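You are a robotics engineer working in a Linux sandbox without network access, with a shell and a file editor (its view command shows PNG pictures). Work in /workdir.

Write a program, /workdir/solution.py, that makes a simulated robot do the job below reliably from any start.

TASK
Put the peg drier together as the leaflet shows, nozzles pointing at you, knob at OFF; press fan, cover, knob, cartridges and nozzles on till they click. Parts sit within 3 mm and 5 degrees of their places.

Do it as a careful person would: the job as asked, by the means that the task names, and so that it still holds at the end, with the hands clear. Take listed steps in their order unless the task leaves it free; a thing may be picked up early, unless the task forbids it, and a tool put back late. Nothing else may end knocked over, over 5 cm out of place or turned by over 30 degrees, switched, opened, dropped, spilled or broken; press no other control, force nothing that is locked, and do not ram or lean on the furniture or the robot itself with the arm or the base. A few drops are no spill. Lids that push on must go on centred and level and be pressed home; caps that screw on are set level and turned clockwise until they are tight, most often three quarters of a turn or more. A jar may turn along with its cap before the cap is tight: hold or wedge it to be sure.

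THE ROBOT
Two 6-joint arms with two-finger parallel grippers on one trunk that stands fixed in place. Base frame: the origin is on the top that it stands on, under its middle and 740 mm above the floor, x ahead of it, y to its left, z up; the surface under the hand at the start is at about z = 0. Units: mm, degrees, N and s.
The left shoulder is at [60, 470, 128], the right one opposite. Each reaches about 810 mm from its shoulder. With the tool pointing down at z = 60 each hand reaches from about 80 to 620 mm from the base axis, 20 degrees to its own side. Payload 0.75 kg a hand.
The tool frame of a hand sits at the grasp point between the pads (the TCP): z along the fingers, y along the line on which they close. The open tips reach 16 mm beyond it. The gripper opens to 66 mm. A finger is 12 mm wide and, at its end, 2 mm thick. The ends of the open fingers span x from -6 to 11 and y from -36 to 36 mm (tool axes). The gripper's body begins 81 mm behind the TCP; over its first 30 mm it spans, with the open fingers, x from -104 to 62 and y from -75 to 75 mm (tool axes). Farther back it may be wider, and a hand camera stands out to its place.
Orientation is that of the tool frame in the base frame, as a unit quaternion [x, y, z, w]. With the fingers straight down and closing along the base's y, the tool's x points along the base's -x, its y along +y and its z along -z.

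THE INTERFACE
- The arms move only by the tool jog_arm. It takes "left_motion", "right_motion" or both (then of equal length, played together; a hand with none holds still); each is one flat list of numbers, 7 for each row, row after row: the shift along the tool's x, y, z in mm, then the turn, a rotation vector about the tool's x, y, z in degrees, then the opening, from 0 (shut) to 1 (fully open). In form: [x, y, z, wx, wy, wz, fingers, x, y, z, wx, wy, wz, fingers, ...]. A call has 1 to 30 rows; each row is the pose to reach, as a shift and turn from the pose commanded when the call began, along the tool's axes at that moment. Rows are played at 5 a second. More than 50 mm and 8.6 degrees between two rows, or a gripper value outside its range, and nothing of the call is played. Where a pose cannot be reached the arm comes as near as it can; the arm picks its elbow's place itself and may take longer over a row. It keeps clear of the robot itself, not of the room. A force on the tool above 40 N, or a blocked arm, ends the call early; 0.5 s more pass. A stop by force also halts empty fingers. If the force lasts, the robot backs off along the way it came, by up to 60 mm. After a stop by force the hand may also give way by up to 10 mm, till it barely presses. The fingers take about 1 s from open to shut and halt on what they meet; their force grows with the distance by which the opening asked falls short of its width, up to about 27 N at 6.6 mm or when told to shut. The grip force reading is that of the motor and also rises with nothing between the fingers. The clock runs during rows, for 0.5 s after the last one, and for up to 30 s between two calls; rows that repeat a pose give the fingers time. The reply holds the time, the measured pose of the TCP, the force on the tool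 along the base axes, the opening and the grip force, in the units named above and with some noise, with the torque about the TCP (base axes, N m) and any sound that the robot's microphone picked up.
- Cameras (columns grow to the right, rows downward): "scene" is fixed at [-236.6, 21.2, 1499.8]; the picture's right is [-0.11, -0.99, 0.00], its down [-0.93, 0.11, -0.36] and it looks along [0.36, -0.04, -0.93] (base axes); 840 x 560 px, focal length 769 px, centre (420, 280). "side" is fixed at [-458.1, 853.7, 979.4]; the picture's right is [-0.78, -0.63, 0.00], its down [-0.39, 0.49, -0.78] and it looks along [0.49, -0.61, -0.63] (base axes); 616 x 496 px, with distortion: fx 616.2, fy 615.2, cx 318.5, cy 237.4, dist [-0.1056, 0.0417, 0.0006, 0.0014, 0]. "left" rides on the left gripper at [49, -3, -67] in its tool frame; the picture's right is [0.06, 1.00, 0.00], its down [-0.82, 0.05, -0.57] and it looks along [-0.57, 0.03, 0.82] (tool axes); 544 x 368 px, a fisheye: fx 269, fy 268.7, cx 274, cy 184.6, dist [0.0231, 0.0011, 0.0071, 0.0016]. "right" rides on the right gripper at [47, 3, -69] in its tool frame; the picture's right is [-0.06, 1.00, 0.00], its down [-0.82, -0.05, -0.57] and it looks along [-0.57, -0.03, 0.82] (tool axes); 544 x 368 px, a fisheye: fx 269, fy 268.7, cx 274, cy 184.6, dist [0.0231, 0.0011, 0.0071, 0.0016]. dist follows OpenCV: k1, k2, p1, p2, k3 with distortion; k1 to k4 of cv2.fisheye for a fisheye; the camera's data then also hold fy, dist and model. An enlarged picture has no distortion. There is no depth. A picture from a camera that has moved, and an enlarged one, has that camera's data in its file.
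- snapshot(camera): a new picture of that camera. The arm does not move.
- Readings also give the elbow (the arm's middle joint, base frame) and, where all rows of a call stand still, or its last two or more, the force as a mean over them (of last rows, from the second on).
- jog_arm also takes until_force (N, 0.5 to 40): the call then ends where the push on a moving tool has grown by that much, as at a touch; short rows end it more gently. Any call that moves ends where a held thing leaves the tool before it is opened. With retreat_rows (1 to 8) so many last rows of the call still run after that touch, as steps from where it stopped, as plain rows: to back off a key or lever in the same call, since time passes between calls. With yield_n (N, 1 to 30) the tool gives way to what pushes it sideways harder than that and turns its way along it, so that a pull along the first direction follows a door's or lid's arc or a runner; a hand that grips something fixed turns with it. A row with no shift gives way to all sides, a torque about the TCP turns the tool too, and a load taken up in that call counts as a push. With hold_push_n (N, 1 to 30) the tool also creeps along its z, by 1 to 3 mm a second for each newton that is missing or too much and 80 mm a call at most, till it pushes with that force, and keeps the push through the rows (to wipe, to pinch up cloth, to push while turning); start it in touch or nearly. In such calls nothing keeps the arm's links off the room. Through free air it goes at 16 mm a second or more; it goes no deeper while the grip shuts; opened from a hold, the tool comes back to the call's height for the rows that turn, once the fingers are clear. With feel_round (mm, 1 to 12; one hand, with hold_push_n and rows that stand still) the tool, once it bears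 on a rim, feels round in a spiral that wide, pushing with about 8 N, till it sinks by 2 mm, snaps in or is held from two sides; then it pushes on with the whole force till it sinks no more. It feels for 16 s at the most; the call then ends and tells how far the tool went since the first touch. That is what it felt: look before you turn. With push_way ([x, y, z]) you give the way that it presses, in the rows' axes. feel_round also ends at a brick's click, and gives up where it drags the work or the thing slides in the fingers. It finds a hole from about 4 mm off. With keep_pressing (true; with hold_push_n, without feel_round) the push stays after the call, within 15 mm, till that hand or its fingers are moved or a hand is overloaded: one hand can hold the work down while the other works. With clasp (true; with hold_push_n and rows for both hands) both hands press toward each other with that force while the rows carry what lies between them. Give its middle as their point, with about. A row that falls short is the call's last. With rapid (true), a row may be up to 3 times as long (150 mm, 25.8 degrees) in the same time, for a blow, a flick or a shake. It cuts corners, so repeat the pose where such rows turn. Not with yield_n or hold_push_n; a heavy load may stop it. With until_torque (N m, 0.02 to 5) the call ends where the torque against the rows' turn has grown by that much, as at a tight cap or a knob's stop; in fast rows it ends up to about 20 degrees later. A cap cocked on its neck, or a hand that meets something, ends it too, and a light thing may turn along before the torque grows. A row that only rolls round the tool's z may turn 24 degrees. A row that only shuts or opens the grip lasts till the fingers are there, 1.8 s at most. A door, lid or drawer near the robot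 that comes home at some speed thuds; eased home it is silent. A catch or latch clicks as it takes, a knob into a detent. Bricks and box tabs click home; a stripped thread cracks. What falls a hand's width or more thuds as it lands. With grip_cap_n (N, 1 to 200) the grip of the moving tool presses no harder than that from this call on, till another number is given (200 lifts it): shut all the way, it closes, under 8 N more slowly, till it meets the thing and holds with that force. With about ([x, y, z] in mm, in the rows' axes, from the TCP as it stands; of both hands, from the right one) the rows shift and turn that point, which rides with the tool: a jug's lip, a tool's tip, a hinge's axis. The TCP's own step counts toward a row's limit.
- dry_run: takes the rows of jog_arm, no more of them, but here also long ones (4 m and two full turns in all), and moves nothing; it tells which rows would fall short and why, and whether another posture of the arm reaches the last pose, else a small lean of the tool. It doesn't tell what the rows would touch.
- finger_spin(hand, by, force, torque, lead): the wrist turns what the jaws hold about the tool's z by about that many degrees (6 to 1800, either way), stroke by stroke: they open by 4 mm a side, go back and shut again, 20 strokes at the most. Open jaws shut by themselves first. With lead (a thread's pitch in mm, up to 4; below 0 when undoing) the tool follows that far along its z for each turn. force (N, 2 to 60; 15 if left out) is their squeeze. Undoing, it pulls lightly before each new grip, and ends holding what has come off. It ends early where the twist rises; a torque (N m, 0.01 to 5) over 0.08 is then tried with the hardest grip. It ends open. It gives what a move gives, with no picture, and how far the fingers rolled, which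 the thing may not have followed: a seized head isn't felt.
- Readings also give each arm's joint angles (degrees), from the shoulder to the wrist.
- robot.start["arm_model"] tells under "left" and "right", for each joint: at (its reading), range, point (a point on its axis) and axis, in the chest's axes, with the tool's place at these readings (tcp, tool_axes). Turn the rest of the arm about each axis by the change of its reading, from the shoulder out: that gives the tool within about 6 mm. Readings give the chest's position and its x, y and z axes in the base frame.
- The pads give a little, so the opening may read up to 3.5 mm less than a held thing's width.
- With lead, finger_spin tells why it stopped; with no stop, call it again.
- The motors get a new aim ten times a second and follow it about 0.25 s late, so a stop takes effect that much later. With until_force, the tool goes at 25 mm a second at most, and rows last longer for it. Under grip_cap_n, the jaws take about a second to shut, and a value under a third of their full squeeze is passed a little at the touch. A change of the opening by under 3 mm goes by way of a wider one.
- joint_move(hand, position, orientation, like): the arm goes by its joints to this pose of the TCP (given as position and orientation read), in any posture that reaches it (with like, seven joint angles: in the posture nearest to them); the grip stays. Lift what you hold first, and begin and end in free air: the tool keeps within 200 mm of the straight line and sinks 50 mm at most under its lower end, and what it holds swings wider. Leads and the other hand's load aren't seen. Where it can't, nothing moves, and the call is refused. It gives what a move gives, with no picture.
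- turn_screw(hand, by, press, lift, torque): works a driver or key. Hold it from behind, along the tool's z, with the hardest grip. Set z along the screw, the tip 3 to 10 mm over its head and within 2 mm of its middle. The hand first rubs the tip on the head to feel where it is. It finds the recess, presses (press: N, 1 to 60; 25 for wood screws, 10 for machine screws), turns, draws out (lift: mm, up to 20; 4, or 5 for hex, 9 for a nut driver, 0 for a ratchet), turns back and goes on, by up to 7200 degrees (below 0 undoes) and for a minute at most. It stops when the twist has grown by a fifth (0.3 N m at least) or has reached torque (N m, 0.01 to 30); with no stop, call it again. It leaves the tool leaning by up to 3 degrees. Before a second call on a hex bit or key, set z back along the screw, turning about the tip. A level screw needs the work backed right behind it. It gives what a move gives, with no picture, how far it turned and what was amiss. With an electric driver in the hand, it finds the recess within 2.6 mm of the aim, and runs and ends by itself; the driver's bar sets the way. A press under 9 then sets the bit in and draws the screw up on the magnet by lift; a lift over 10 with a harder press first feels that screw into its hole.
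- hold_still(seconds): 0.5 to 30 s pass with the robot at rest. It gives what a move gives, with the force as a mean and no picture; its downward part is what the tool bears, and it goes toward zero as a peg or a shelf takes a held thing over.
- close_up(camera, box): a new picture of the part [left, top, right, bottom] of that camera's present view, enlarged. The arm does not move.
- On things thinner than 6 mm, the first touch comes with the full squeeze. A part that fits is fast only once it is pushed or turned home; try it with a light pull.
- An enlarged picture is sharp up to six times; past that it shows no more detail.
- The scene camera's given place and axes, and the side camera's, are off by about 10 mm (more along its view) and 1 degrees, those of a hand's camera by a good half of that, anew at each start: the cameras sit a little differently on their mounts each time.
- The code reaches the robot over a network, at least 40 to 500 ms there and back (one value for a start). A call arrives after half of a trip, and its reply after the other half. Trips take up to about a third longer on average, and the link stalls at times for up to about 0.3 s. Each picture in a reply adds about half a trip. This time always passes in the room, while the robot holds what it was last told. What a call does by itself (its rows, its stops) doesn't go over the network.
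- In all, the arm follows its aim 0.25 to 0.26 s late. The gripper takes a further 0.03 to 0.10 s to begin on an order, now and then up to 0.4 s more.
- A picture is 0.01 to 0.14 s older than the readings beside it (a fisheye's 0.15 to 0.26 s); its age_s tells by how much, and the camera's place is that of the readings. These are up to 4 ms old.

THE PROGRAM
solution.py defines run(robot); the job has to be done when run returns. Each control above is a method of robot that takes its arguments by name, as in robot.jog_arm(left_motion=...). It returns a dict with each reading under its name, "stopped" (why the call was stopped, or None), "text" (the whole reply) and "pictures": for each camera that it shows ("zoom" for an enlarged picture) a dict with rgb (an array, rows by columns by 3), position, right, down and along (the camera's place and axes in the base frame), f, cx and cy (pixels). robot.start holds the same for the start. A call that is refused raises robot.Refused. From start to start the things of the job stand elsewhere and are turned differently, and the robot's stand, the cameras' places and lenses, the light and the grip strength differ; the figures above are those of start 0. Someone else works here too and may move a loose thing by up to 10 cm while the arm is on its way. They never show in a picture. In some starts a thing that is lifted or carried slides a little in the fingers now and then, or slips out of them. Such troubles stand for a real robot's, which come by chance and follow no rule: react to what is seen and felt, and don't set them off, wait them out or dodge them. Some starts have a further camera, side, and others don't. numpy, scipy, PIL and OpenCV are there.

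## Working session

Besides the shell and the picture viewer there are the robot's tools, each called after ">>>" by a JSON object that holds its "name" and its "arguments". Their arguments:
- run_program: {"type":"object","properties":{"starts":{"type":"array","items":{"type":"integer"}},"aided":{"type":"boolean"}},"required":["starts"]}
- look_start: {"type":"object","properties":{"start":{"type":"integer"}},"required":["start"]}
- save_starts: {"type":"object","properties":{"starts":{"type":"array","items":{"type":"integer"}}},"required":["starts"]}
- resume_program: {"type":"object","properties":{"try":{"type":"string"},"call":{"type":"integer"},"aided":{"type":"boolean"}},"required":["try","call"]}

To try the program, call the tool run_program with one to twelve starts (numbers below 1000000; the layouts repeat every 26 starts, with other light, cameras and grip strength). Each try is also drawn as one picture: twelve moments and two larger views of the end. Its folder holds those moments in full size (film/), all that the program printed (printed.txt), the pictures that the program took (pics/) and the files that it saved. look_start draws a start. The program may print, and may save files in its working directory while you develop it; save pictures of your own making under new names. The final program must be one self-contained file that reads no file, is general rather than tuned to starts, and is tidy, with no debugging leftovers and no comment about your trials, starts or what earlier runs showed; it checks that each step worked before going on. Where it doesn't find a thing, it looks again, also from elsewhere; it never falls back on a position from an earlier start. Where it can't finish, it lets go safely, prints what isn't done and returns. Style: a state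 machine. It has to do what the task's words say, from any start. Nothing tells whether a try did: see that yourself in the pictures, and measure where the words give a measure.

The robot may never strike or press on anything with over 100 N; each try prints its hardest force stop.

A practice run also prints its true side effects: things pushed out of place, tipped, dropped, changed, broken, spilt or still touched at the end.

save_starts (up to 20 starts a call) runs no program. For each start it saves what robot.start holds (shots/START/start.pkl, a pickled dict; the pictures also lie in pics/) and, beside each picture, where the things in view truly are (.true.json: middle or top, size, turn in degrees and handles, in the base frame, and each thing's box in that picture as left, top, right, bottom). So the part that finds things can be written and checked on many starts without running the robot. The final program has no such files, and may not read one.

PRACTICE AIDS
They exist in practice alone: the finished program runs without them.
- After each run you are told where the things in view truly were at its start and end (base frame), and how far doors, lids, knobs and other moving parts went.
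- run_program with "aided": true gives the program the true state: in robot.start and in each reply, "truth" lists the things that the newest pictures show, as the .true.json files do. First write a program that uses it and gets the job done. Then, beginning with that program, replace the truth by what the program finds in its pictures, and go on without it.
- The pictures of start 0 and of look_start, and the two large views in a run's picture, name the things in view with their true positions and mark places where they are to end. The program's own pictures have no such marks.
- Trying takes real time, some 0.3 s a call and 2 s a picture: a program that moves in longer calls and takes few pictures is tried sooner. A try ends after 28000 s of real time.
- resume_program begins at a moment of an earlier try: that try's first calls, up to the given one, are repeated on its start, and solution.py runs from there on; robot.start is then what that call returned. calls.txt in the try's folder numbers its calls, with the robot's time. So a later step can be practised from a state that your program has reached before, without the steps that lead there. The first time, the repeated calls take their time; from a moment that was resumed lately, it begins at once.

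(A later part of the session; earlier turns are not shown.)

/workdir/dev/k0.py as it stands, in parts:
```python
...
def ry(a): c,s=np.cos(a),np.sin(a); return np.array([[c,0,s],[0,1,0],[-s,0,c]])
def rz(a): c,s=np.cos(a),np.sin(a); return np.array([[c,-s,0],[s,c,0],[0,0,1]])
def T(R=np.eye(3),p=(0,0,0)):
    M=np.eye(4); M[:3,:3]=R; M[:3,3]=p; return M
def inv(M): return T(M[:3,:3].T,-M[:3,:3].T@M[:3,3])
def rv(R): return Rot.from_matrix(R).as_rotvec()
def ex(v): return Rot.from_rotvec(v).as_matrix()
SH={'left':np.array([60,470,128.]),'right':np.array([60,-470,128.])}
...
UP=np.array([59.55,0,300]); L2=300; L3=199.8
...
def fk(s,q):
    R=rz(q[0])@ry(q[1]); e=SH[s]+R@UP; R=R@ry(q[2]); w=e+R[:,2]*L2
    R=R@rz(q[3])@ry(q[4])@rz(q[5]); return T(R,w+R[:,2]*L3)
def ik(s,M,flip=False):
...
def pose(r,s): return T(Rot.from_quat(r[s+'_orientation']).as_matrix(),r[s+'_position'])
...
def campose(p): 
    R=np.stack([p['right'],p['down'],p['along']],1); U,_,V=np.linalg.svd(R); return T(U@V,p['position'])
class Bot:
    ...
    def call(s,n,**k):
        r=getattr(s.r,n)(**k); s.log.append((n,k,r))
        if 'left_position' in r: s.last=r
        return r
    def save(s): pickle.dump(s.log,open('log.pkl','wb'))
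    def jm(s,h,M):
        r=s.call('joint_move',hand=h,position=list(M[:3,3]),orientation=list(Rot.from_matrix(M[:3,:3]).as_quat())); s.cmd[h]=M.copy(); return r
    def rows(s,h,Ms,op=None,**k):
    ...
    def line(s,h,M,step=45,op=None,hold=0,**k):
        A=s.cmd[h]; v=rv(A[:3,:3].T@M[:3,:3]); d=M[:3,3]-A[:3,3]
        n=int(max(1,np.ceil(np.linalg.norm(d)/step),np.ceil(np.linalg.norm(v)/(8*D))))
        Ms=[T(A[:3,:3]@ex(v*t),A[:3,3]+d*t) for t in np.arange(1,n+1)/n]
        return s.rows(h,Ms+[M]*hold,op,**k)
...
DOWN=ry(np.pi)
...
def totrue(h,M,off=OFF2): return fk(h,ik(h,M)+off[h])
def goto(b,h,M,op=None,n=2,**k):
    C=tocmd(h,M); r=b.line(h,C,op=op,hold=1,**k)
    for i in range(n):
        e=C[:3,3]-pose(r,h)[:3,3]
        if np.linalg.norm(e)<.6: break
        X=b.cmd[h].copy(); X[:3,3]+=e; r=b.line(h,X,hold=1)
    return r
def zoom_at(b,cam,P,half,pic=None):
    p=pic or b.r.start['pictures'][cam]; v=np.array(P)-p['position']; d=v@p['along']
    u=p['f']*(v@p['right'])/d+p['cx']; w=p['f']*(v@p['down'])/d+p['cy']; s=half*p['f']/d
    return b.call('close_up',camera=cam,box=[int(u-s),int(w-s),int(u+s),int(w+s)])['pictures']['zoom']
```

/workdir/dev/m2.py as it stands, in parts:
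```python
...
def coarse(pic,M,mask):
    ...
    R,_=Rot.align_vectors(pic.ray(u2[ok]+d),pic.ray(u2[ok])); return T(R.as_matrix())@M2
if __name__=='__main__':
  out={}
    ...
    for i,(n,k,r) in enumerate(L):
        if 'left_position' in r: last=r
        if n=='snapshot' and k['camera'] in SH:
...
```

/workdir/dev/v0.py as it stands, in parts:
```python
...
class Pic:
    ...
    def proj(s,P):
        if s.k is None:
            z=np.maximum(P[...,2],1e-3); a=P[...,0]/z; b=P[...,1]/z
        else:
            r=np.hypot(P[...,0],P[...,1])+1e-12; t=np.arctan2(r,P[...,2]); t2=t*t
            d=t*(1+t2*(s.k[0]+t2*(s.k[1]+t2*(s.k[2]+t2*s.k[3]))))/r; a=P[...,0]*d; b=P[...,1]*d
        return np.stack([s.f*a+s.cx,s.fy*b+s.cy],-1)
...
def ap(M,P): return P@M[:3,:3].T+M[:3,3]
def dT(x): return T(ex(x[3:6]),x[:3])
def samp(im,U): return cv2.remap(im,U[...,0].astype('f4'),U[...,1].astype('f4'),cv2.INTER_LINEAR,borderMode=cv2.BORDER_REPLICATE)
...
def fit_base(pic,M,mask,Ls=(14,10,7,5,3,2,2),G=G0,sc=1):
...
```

```bash
cd /workdir && ls runs/007_start2/*.png | xargs -n1 basename | tr '\n' ' '; python3 -c "
import cv2,numpy as np,glob,os
d='runs/007_start2/'
def row(n):
    o=[]
    for k in ('top','held','0','1','2','3'):
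        f=d+f'{n}_{k}.png'
        if os.path.exists(f):
            i=cv2.imread(f); h,w=i.shape[:2]; i=i[:,(w-h)//2:(w-h)//2+h]; o.append(cv2.resize(i,(440,440),interpolation=cv2.INTER_AREA))
    return np.clip(np.hstack(o[:4])*1.4,0,255).astype('u1')
cv2.imwrite('v/a.png',np.vstack([row(n) for n in ('knob','cart','noz','tube')]))
cv2.imwrite('v/b.png',np.vstack([row(n) for n in ('fan','filter','cover','tray')]))
"
```

```text
cart_0.png cart_1.png cart_held.png cart_top.png cover_0.png cover_1.png cover_held.png cover_top.png fan_0.png fan_1.png fan_held.png fan_top.png film.png filter_0.png filter_1.png filter_held.png filter_top.png grip_0.png grip_1.png knob_0.png knob_1.png knob_held.png knob_top.png noz_0.png noz_1.png noz_held.png noz_top.png tray_0.png tray_1.png tray_held.png tray_top.png tube_0.png tube_1.png tube_held.png tube_top.png 
```

View /workdir/v/a.png

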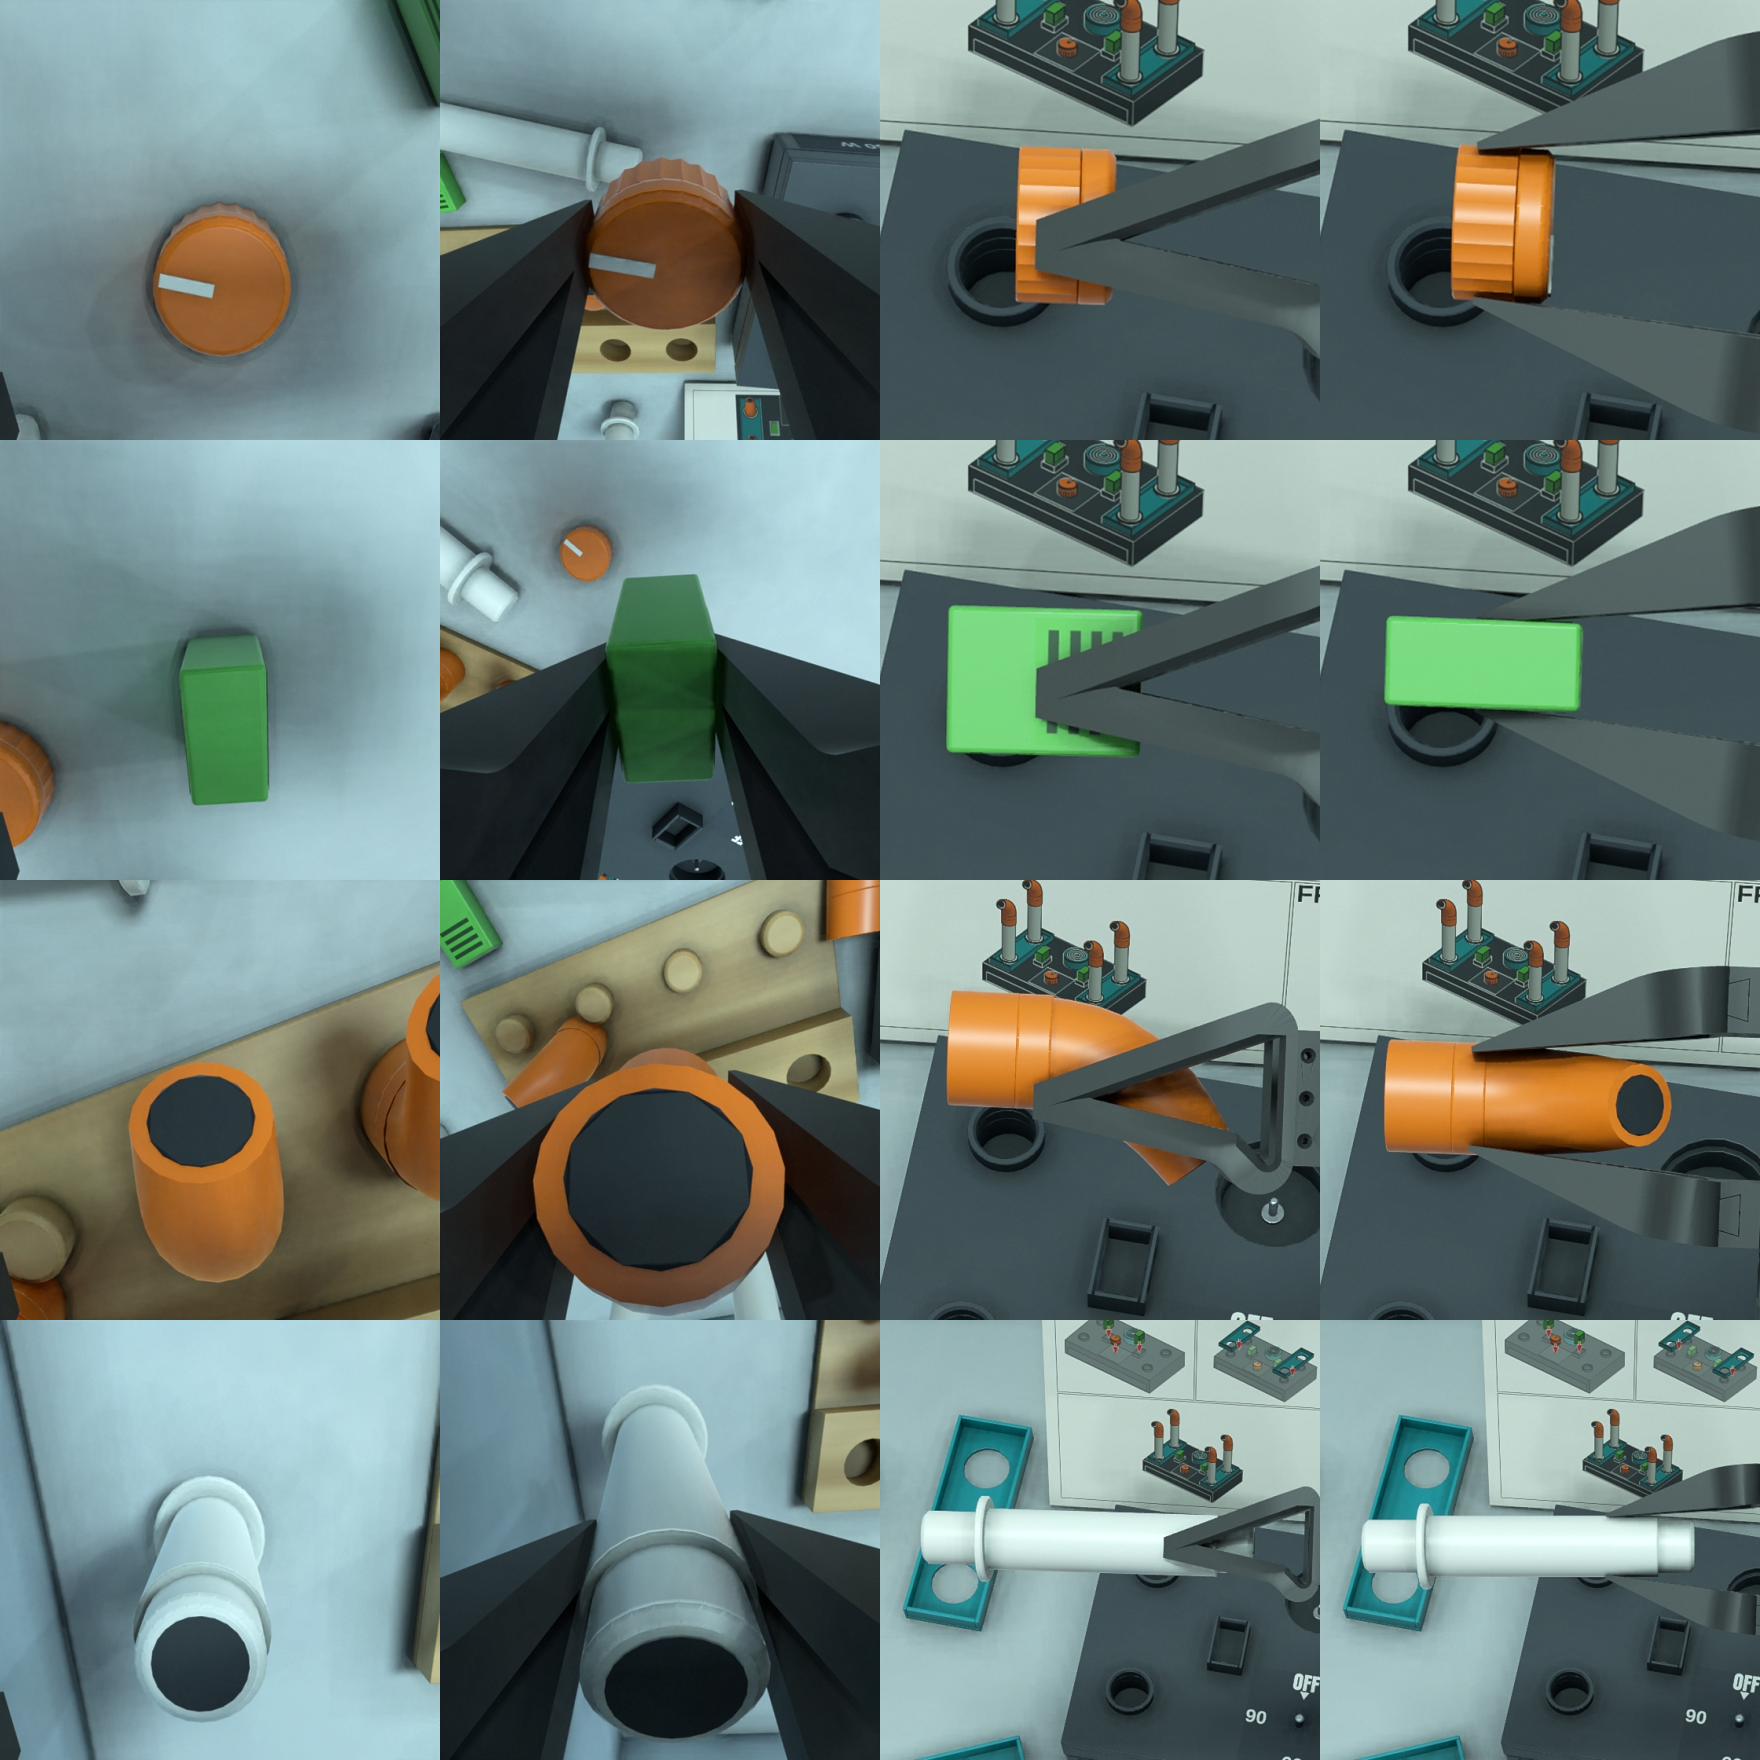

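View /workdir/v/b.png

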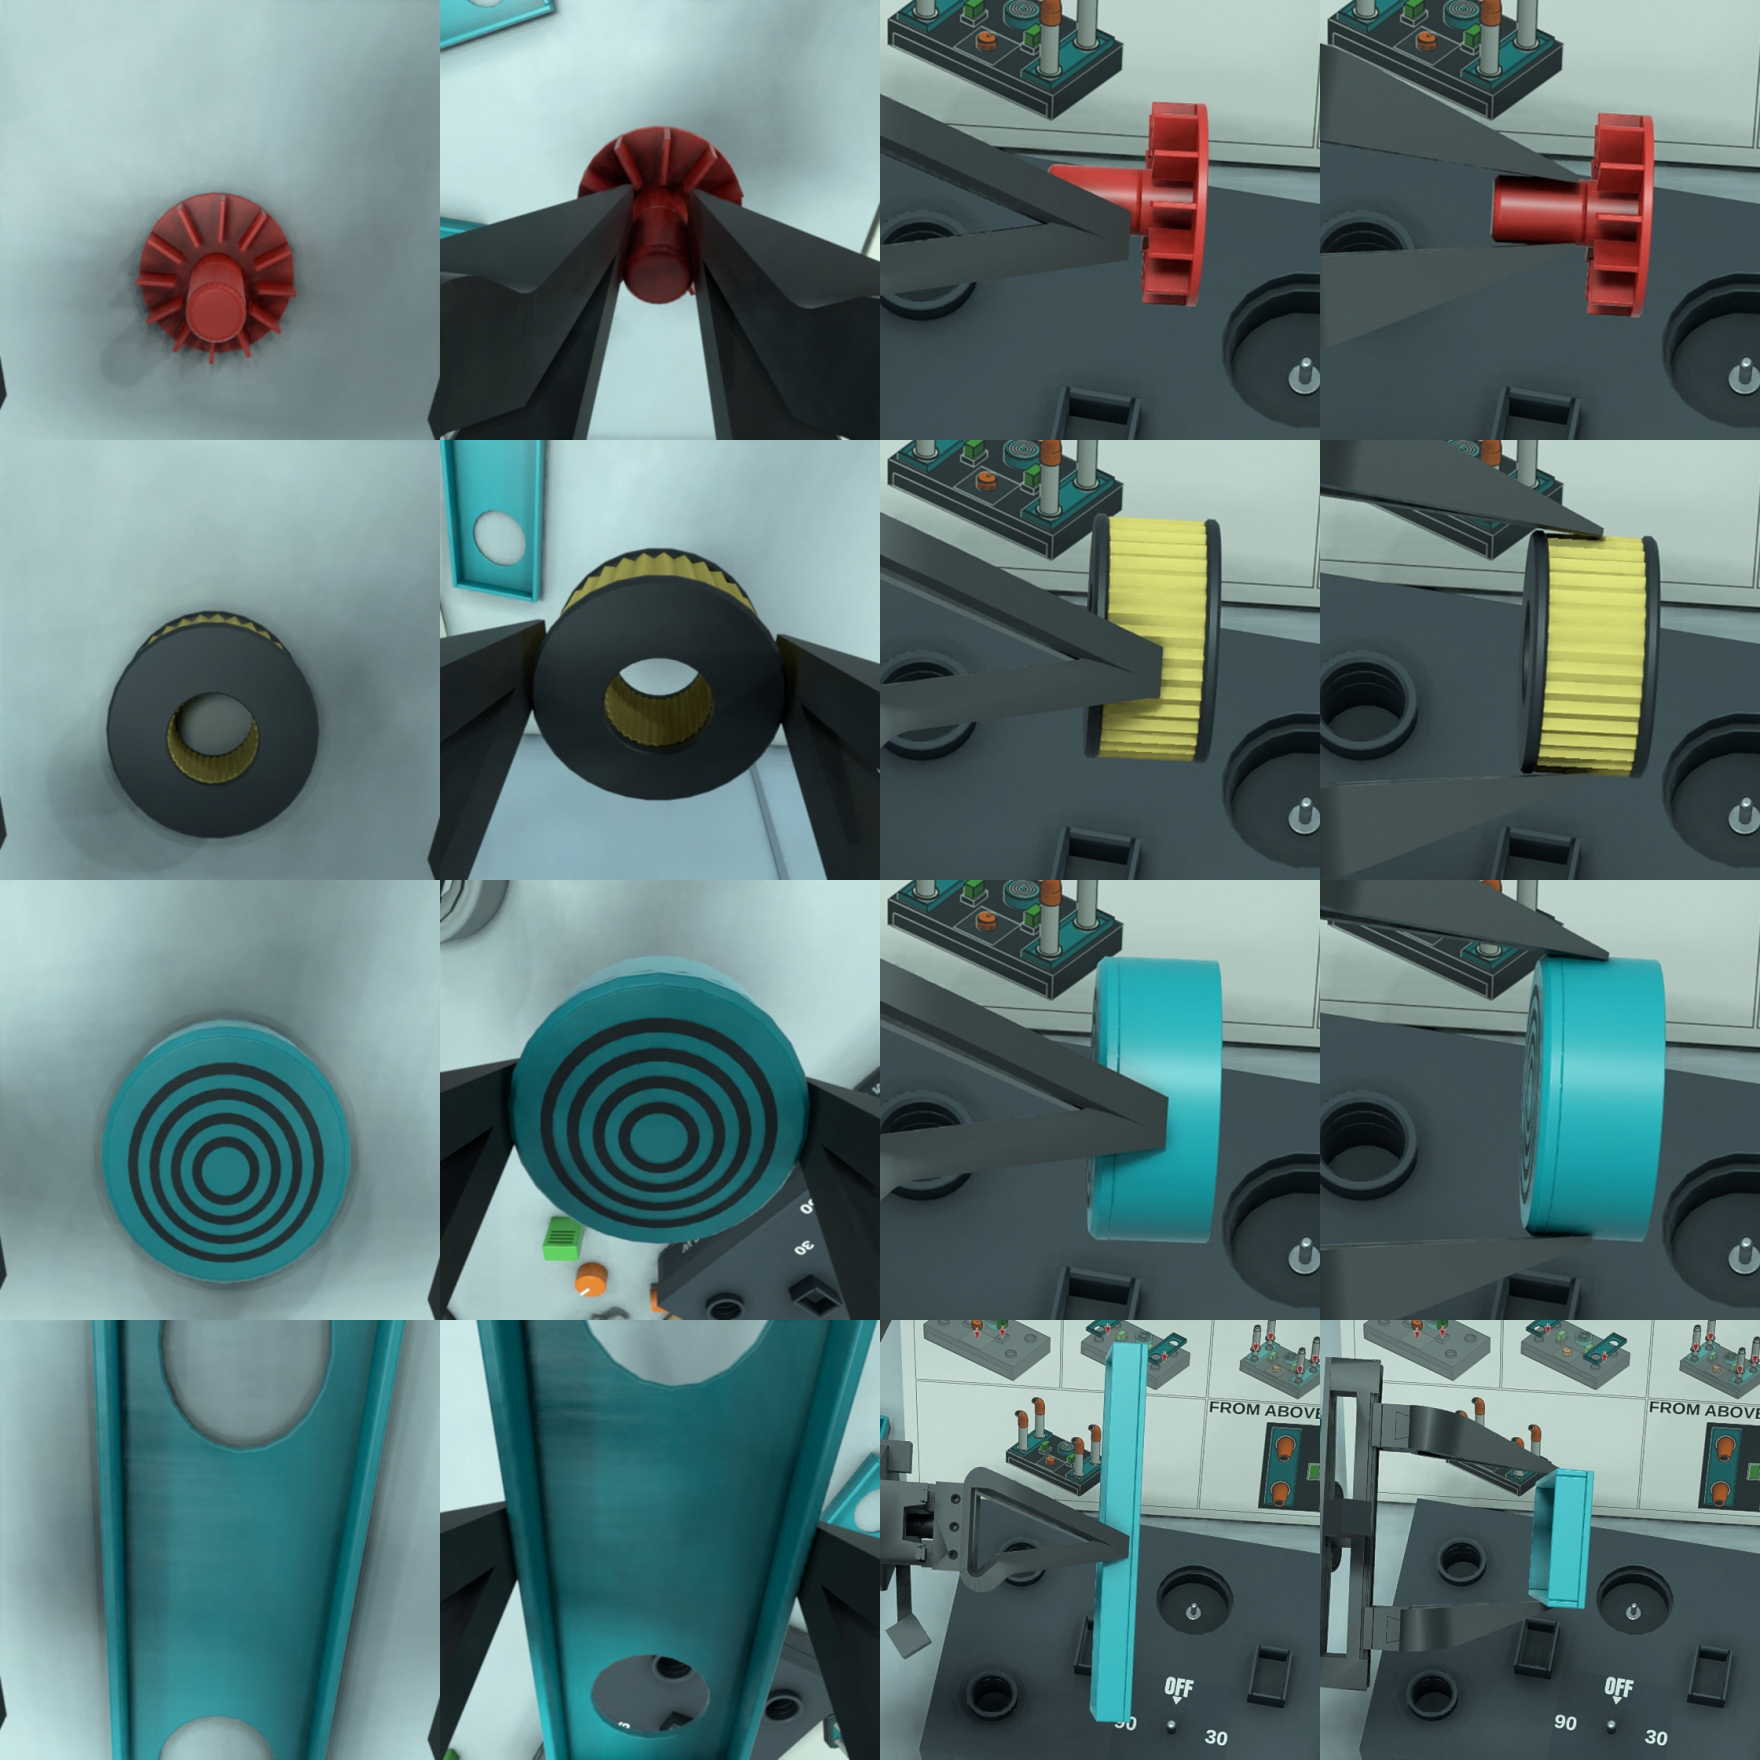

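```bash
cd /workdir && cat > dev/m5.py <<'E'
import sys; sys.path.insert(0,'dev')
from v0 import *
from m2 import coarse
L=pickle.load(open('runs/007_start2/log.pkl','rb'))
# true scene camera from base in the start picture
p=Pic(L[0][2]['pictures']['scene']); B=T(rz(-97*D),[402,-58,62]); m=np.zeros((p.h,p.w),'f4')
M=coarse(p,inv(p.T)@B,m); M,r,H,_=fit_base(p,M,m,(8,5,3,2,2)); C=B@inv(M); print(C[:3,3],p.T[:3,3],rv(C[:3,:3]@p.T[:3,:3].T)/D)
Z=[]
for n,k,r in L:
    if 'left_position' in r: last=r
    if n=='close_up' and k['camera']=='scene': Z.append((Pic(r['pictures']['zoom']),last))
def ortho(i,h,ax,lim,s,at=0,sp=10):
    pic,last=Z[i]; W=inv(C)@totrue(h,pose(last,h))
    a=np.arange(lim[0],lim[1],1/s); b=np.arange(lim[2],lim[3],1/s); A,Bb=np.meshgrid(a,b); P=np.full(A.shape+(3,),float(at)); P[...,2]=A; P[...,ax]=Bb
    print('cam in tool',inv(W)[:3,3].round())
    o=np.clip(samp(pic.rgb[:,:,::-1].copy(),pic.proj(ap(W,P)))*1.7,0,255).astype('u1')
    for z in range(lim[0]+sp,lim[1],sp):
        cv2.putText(o,str(z),(int((z-lim[0])*s)-10,12),0,.36,(0,0,255))
        for y in range(lim[2]+sp,lim[3],sp): cv2.circle(o,(int((z-lim[0])*s),int((y-lim[2])*s)),1,(0,0,255),-1)
    for y in range(lim[2]+sp,lim[3],sp): cv2.putText(o,str(y),(0,int((y-lim[2])*s)+4),0,.36,(0,0,255))
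    return o
if __name__=='__main__':
    a=np.hstack([ortho(1,'right',0,(-260,40,-140,120),3,sp=20),ortho(3,'right',1,(-260,40,-130,130),3,sp=20)])
    b=np.hstack([ortho(6,'right',0,(-80,70,-50,50),6),ortho(7,'right',1,(-80,70,-50,50),6)])
    cv2.imwrite('v/a.png',np.vstack([a,b]))
E
python3 dev/m5.py
```

```text
[ -92.72748807  -33.3381662  1152.38887072] [ -93.9  -36.6 1140.5] [-0.79401326  0.63105739  0.70795771]
cam in tool [ -1. 840.  -6.]
cam in tool [844.  -0. -17.]
cam in tool [ -3. 837.  -4.]
cam in tool [843.   3. -15.]
```

View /workdir/v/a.png

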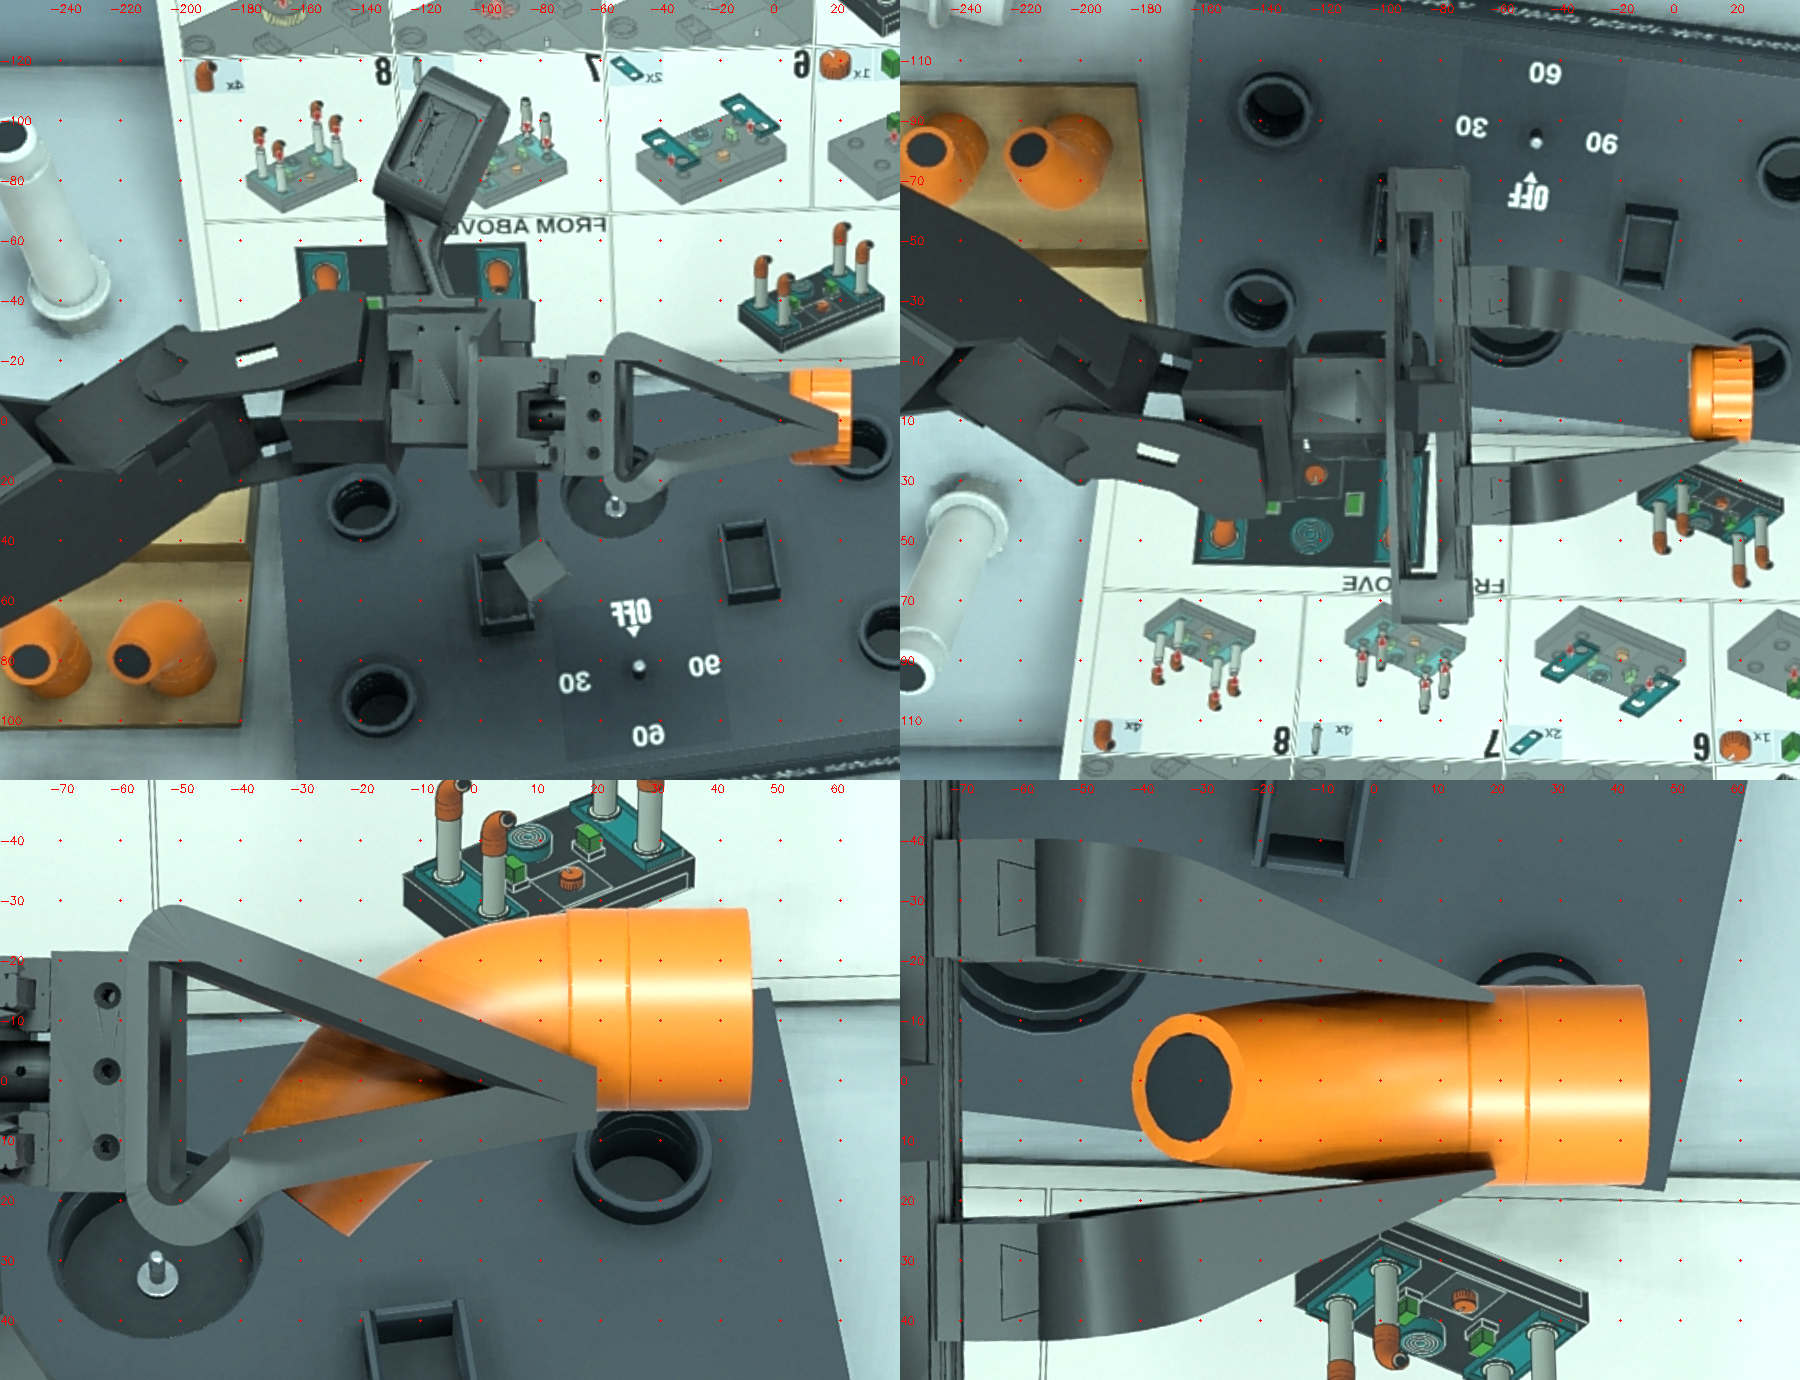

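```bash
cd /workdir
cat > dev/m6.py <<'E'
import sys; sys.path.insert(0,'dev')
from k0 import *
np.set_printoptions(linewidth=200,suppress=True,precision=2)
for st in (2,12,15):
  L=pickle.load(open(f'runs/006_start{st}/log.pkl','rb'))
  for h in SH:
    cmd=None; E=[];S=[]
    for j,(n,k,r) in enumerate(L):
        if n=='joint_move' and k['hand']==h: cmd=T(Rot.from_quat(k['orientation']).as_matrix(),k['position'])
        if n=='jog_arm' and h+'_motion' in k and cmd is not None:
            x=np.array(k[h+'_motion'][-7:]); q0=ik(h,cmd); cmd=cmd@T(ex(x[3:6]*D),x[:3]); q1=ik(h,cmd)
            if L[min(j+1,len(L)-1)][0]=='snapshot': E.append((q1-ik(h,pose(r,h)))/D); S.append((q1-q0)/D)
    E=np.array(E);S=np.array(S)
    print(st,h,'+',np.array([E[S[:,i]>2,i].mean() for i in range(6)]),np.array([E[S[:,i]>2,i].std() for i in range(6)]),'-',np.array([E[S[:,i]<-2,i].mean() for i in range(6)]),np.array([E[S[:,i]<-2,i].std() for i in range(6)]))
E
python3 dev/m6.py
```

```text
2 left + [ 0.09 -0.39 -0.16  0.17  0.1   0.21] [0.1  0.18 0.24 0.09 0.27 0.25] - [-0.08 -1.68 -0.64 -0.22 -0.37 -0.26] [0.07 0.17 0.39 0.24 0.22 0.2 ]
2 right + [ 0.07 -0.23 -0.01  0.25  0.22  0.13] [0.14 0.16 0.2  0.22 0.16 0.15] - [-0.11 -1.4  -0.96 -0.38 -0.32 -0.23] [0.08 0.3  0.15 0.15 0.21 0.17]
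12 left + [ 0.06 -0.25 -0.03  0.32  0.11  0.03] [0.14 0.13 0.25 0.16 0.14 0.15] - [-0.17 -1.63 -0.93 -0.2  -0.38 -0.25] [0.12 0.12 0.28 0.16 0.21 0.24]
12 right + [ 0.07 -0.26 -0.15  0.29  0.16  0.21] [0.1  0.3  0.27 0.22 0.28 0.17] - [-0.09 -1.37 -0.95 -0.2  -0.17 -0.2 ] [0.14 0.21 0.5  0.13 0.25 0.26]
15 left + [ 0.13 -0.25  0.    0.23  0.23  0.21] [0.08 0.24 0.2  0.22 0.31 0.19] - [-0.16 -1.59 -1.1  -0.22 -0.21 -0.23] [0.07 0.13 0.42 0.18 0.19 0.19]
15 right + [-0.05 -0.27 -0.04  0.3   0.1   0.08] [0.14 0.19 0.27 0.17 0.27 0.17] - [-0.09 -1.4  -0.9  -0.17 -0.19 -0.21] [0.17 0.29 0.34 0.19 0.2  0.28]
```

```bash
cd /workdir && cat > dev/m7.py <<'E'
import sys; sys.path.insert(0,'dev')
from k0 import *
np.set_printoptions(linewidth=200,suppress=True,precision=2)
def jac(s,q):
    R1=rz(q[0]); R2=R1@ry(q[1]); e=SH[s]+R2@UP; R3=R2@ry(q[2]); w=e+R3[:,2]*L2; R4=R3@rz(q[3]); R5=R4@ry(q[4]); p=w+R5[:,2]*L3
    P=[SH[s],SH[s],e,w,w,w]; A=[R1[:,2],R1[:,1],R1[:,1],R3[:,2],R4[:,1],R5[:,2]]
    return np.array([[*np.cross(a,p-o),*a] for a,o in zip(A,P)]).T
def gfe(s,q):
    a=q[1]; b=q[1]+q[2]; z=fk(s,q)[:3,2]; u=np.array([np.cos(q[0]),np.sin(q[0]),0])
    return np.array([np.sin(a+.196),np.sin(b),z@u])
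for h in SH:
  E=[];TQ=[];G=[];S=[]
  for st in (2,12,15):
    L=pickle.load(open(f'runs/006_start{st}/log.pkl','rb')); cmd=None
    for j,(n,k,r) in enumerate(L):
        if n=='joint_move' and k['hand']==h: cmd=T(Rot.from_quat(k['orientation']).as_matrix(),k['position'])
        if n=='jog_arm' and h+'_motion' in k and cmd is not None:
            x=np.array(k[h+'_motion'][-7:]); q0=ik(h,cmd); cmd=cmd@T(ex(x[3:6]*D),x[:3]); q1=ik(h,cmd); q=ik(h,pose(r,h))
            if L[min(j+1,len(L)-1)][0]=='snapshot':
                E.append((q1-q)/D); TQ.append(jac(h,q).T@np.r_[np.array(r[h+'_ft_force'])/1000,r[h+'_ft_torque']]); G.append(gfe(h,q)); S.append(np.sign(q1-q0))
  E,TQ,G,S=map(np.array,(E,TQ,G,S))
  for i in range(6):
    A=np.c_[TQ[:,i],G] if i in(1,2,4) else np.c_[TQ[:,i]]; c=np.linalg.lstsq(A,E[:,i],rcond=None)[0]
    A2=np.c_[S[:,i],G] if i in(1,2,4) else np.c_[S[:,i]]; c2=np.linalg.lstsq(A2,E[:,i],rcond=None)[0]
    print(h,i,'deg/Nm,grav',c,'res',(A@c-E[:,i]).std().round(2),'of',E[:,i].std().round(2),'tau std',TQ[:,i].std().round(2),'| sign,grav',c2,(A2@c2-E[:,i]).std().round(2))
E
python3 dev/m7.py
```

```text
left 0 deg/Nm,grav [-0.] res 0.15 of 0.15 tau std 0.73 | sign,grav [0.11] 0.11
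left 1 deg/Nm,grav [ 0.07  2.2  -1.93  0.01] res 0.55 of 0.67 tau std 1.35 | sign,grav [ 0.66 -0.23 -0.83 -0.1 ] 0.2
left 2 deg/Nm,grav [-0.09 -1.02  0.05 -0.13] res 0.27 of 0.5 tau std 3.59 | sign,grav [ 0.26 -1.3   0.12  0.02] 0.31
left 3 deg/Nm,grav [0.12] res 0.28 of 0.28 tau std 0.19 | sign,grav [0.21] 0.19
left 4 deg/Nm,grav [ 0.02  0.56 -0.18 -0.71] res 0.25 of 0.32 tau std 2.71 | sign,grav [ 0.18  0.41 -0.22 -0.24] 0.22
left 5 deg/Nm,grav [-2.6] res 0.27 of 0.29 tau std 0.04 | sign,grav [0.19] 0.22
right 0 deg/Nm,grav [0.01] res 0.15 of 0.15 tau std 1.06 | sign,grav [0.06] 0.13
right 1 deg/Nm,grav [ 0.44  0.92 -1.51  1.07] res 0.51 of 0.64 tau std 0.86 | sign,grav [ 0.68 -0.74 -0.59 -0.05] 0.2
right 2 deg/Nm,grav [-0.11 -0.11 -0.48 -0.05] res 0.32 of 0.51 tau std 3.63 | sign,grav [ 0.41 -0.34 -0.33 -0.35] 0.31
right 3 deg/Nm,grav [-0.46] res 0.28 of 0.32 tau std 0.34 | sign,grav [0.26] 0.2
right 4 deg/Nm,grav [ 0.02 -0.11  0.12 -0.66] res 0.26 of 0.3 tau std 2.66 | sign,grav [ 0.16  0.15 -0.06 -0.14] 0.23
right 5 deg/Nm,grav [-1.68] res 0.26 of 0.27 tau std 0.04 | sign,grav [0.17] 0.21
```

```bash
cd /workdir && cat > solution.py <<'E'
import sys; sys.path.insert(0,'/workdir/dev')
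from k0 import *
def run(robot):
    b=Bot(robot); h='right'; B=T(rz(-97*D),[402,-58,62])
    def pic(): b.call('close_up',camera=h,box=[120,0,430,310])
    def mark(s): b.log.append(('mark',dict(s=s,cmd=b.cmd[h].copy()),{}))
    try:
        P=(B@[70,-50,0,1])[:3]; R=rz(60*D)@DOWN
        b.jm(h,T(R,P+[0,0,180])); b.line(h,T(R,P+[0,0,80]),op=0.9,hold=2)
        q0=ik(h,b.cmd[h])
        for j in range(6):
            q=q0.copy(); s=[.2,.4,.35,.3,.3,.3][j]
            for k,d in enumerate([1]*4+[-1]*8+[1]*4):
                q[j]+=d*s*D; b.rows(h,[fk(h,q)]); mark(f'j{j}')
                if k%2==1: pic()
        for i in range(4): b.call('hold_still',seconds=1.5); mark('hold')
        b.line(h,T(R,P+[0,0,40]),op=0,hold=4); mark('press'); pic()
        for i in range(22):
            X=b.cmd[h].copy(); X[2,3]-=3 if i<6 else 2; r=b.line(h,X,hold=1); mark('press')
            if i%2: pic()
            if r['stopped'] or r[h+'_ft_force'][2]>32: print(r['text'][-400:]); break
        b.jm(h,T(R,P+[0,0,80]))
        P=(B@[120,-50,0,1])[:3]; goto(b,h,T(R,P+[0,0,40])); goto(b,h,T(R,P+[0,0,10])); mark('push')
        for i in range(16):
            X=b.cmd[h].copy(); X[0,3]-=4; r=b.line(h,X,hold=1); mark('push')
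            if r['stopped'] or abs(r[h+'_ft_force'][0])>33: break
        X=pose(r,h); X[2,3]+=80; b.line(h,X)
    finally: b.save()
E
cat > dev/m8.py <<'E'
import sys; sys.path.insert(0,'dev')
from v0 import *
from m2 import coarse
np.set_printoptions(linewidth=200,suppress=True,precision=2)
L=pickle.load(open(sys.argv[1]+'/log.pkl','rb')); h='right'; B=T(rz(-97*D),[402,-58,62])
G=dict(sx=120.,sy=50.,ch=7.,ro=16.5,ri=13.3,wy=45.,wr=26,fx=58.1,fy=-4.5,fh=13.6,fa=12.,fb=18.5,fai=9.5,fbi=15.5)
prev=None;M0=None
CAMT=inv(pose(L[0][2],h))@campose(L[0][2]['pictures'][h])@dT(np.array([-0.24,2.58,4.24,-0.36*D,-0.22*D,0]))
for i,(n,k,r) in enumerate(L):
    if 'left_position' in r: last=r
    if n=='mark':
        s=k['s']; qc=ik(h,k['cmd']); q=ik(h,pose(last,h))
        if s!=prev: print(); print(s); q0=q; qc0=qc; prev=s; e0=None
        ex_=''
        if i+1<len(L) and L[i+1][0]=='close_up':
            p=Pic(L[i+1][2]['pictures']['zoom']); m=cv2.dilate(cv2.morphologyEx((p.g<30).astype('f4'),cv2.MORPH_OPEN,np.ones((25,25))),np.ones((15,15)))
            C=totrue(h,pose(last,h))@CAMT; M,res,H,_=fit_base(p,inv(C)@B,m,(8,5,3,2,2),G)
            Tt=B@inv(M)@inv(CAMT); Tr=totrue(h,pose(last,h)); e=np.r_[Tt[:3,3]-Tr[:3,3],rv(Tt[:3,:3]@Tr[:3,:3].T)/D]
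            if e0 is None: e0=e
            ex_=e-e0
        if s[0]=='j':
            j=int(s[1]); print(f'({(qc-qc0)[j]/D:.2f} {(q-q0)[j]/D:.2f})',ex_[:3] if len(ex_) else '',end=' ')
        else: print(k['cmd'][:3,3],pose(last,h)[:3,3],(qc-q)/D,last[h+'_ft_force'],ex_)
E
```

```text
(no output)
```

>>> {"name": "run_program", "arguments": {"starts": [2]}}

```text
start 2: the program ran to its end; ended at 123 s after 191 calls; force stops 1, the hardest at 40 N; side effects: none; picture: runs/008_start2/film.png
truly, at the start (base frame, mm): peg drier base middle [402.0, -58.0, 38.0], turned -97.0 degrees; air filter middle [546.0, 307.0, 13.0], turned -60.0 degrees; drip tray middle [525.0, 204.0, 8.0], turned -98.0 degrees; drip tray middle [298.0, 223.0, 8.0], turned -162.0 degrees; riser tube middle [582.0, -441.0, 82.0], turned -25.0 degrees; riser tube middle [583.0, -346.0, 82.0], turned 75.0 degrees; riser tube middle [433.0, -575.0, 82.0], turned 99.0 degrees; riser tube middle [282.0, -376.0, 18.0], turned -14.0 degrees; fan wheel middle [334.0, 372.0, 16.0], turned 119.0 degrees; filter cover middle [145.0, 22.0, 13.0], turned -32.0 degrees; timer knob middle [244.0, -264.0, 10.0], turned 165.0 degrees; scent cartridge middle [310.0, -457.0, 9.0], turned -175.0 degrees; scent cartridge middle [195.0, -214.0, 20.0], turned -59.0 degrees; air nozzle middle [370.0, -277.0, 51.0], turned -78.0 degrees; air nozzle middle [370.0, -332.0, 51.0], turned -105.0 degrees; air nozzle middle [403.0, -425.0, 51.0], turned 12.0 degrees
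truly, at the end (base frame, mm): peg drier base middle [341.0, -61.0, 38.0], turned -100.0 degrees; air filter middle [546.0, 307.0, 13.0], turned -60.0 degrees; drip tray middle [525.0, 204.0, 8.0], turned -98.0 degrees; drip tray middle [298.0, 223.0, 8.0], turned -162.0 degrees; riser tube middle [582.0, -441.0, 82.0], turned -25.0 degrees; riser tube middle [583.0, -346.0, 82.0], turned 75.0 degrees; riser tube middle [433.0, -575.0, 82.0], turned 99.0 degrees; riser tube middle [282.0, -376.0, 18.0], turned -14.0 degrees; fan wheel middle [334.0, 372.0, 16.0], turned 119.0 degrees; filter cover middle [145.0, 22.0, 13.0], turned -32.0 degrees; timer knob middle [244.0, -264.0, 10.0], turned 165.0 degrees; scent cartridge middle [310.0, -457.0, 9.0], turned -175.0 degrees; scent cartridge middle [195.0, -214.0, 20.0], turned -59.0 degrees; air nozzle middle [370.0, -277.0, 51.0], turned -78.0 degrees; air nozzle middle [370.0, -332.0, 51.0], turned -105.0 degrees; air nozzle middle [403.0, -425.0, 51.0], turned 12.0 degrees
3, 0.008]
right_ft_force: [-3.5, -4.8, 35.6]
right_ft_torque: [-0.57, 0.32, 0.06]
right_opening: 0.1
right_gripper_force: 24.0
right_joint angles: [50.9, 20.4, 0.0, 88.0, 0.0, 70.6, -9.4]
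right_elbow: [160.0, -345.7, 388.2]
right joints allow a turn about the tool's z of: [180.0, -160.0]
chest position: [0.1, 0.1, 127.7]
chest axes: [[1.0, 0.0, 0.0004], [0.0, 1.0, -0.0001], [-0.0004, 0.0001, 1.0]]
STOP stopped in row 3 (right hand): the force on the tool passed its limit at 40 N (the readings are from after the stop); the commanded pose is now the measured one
```

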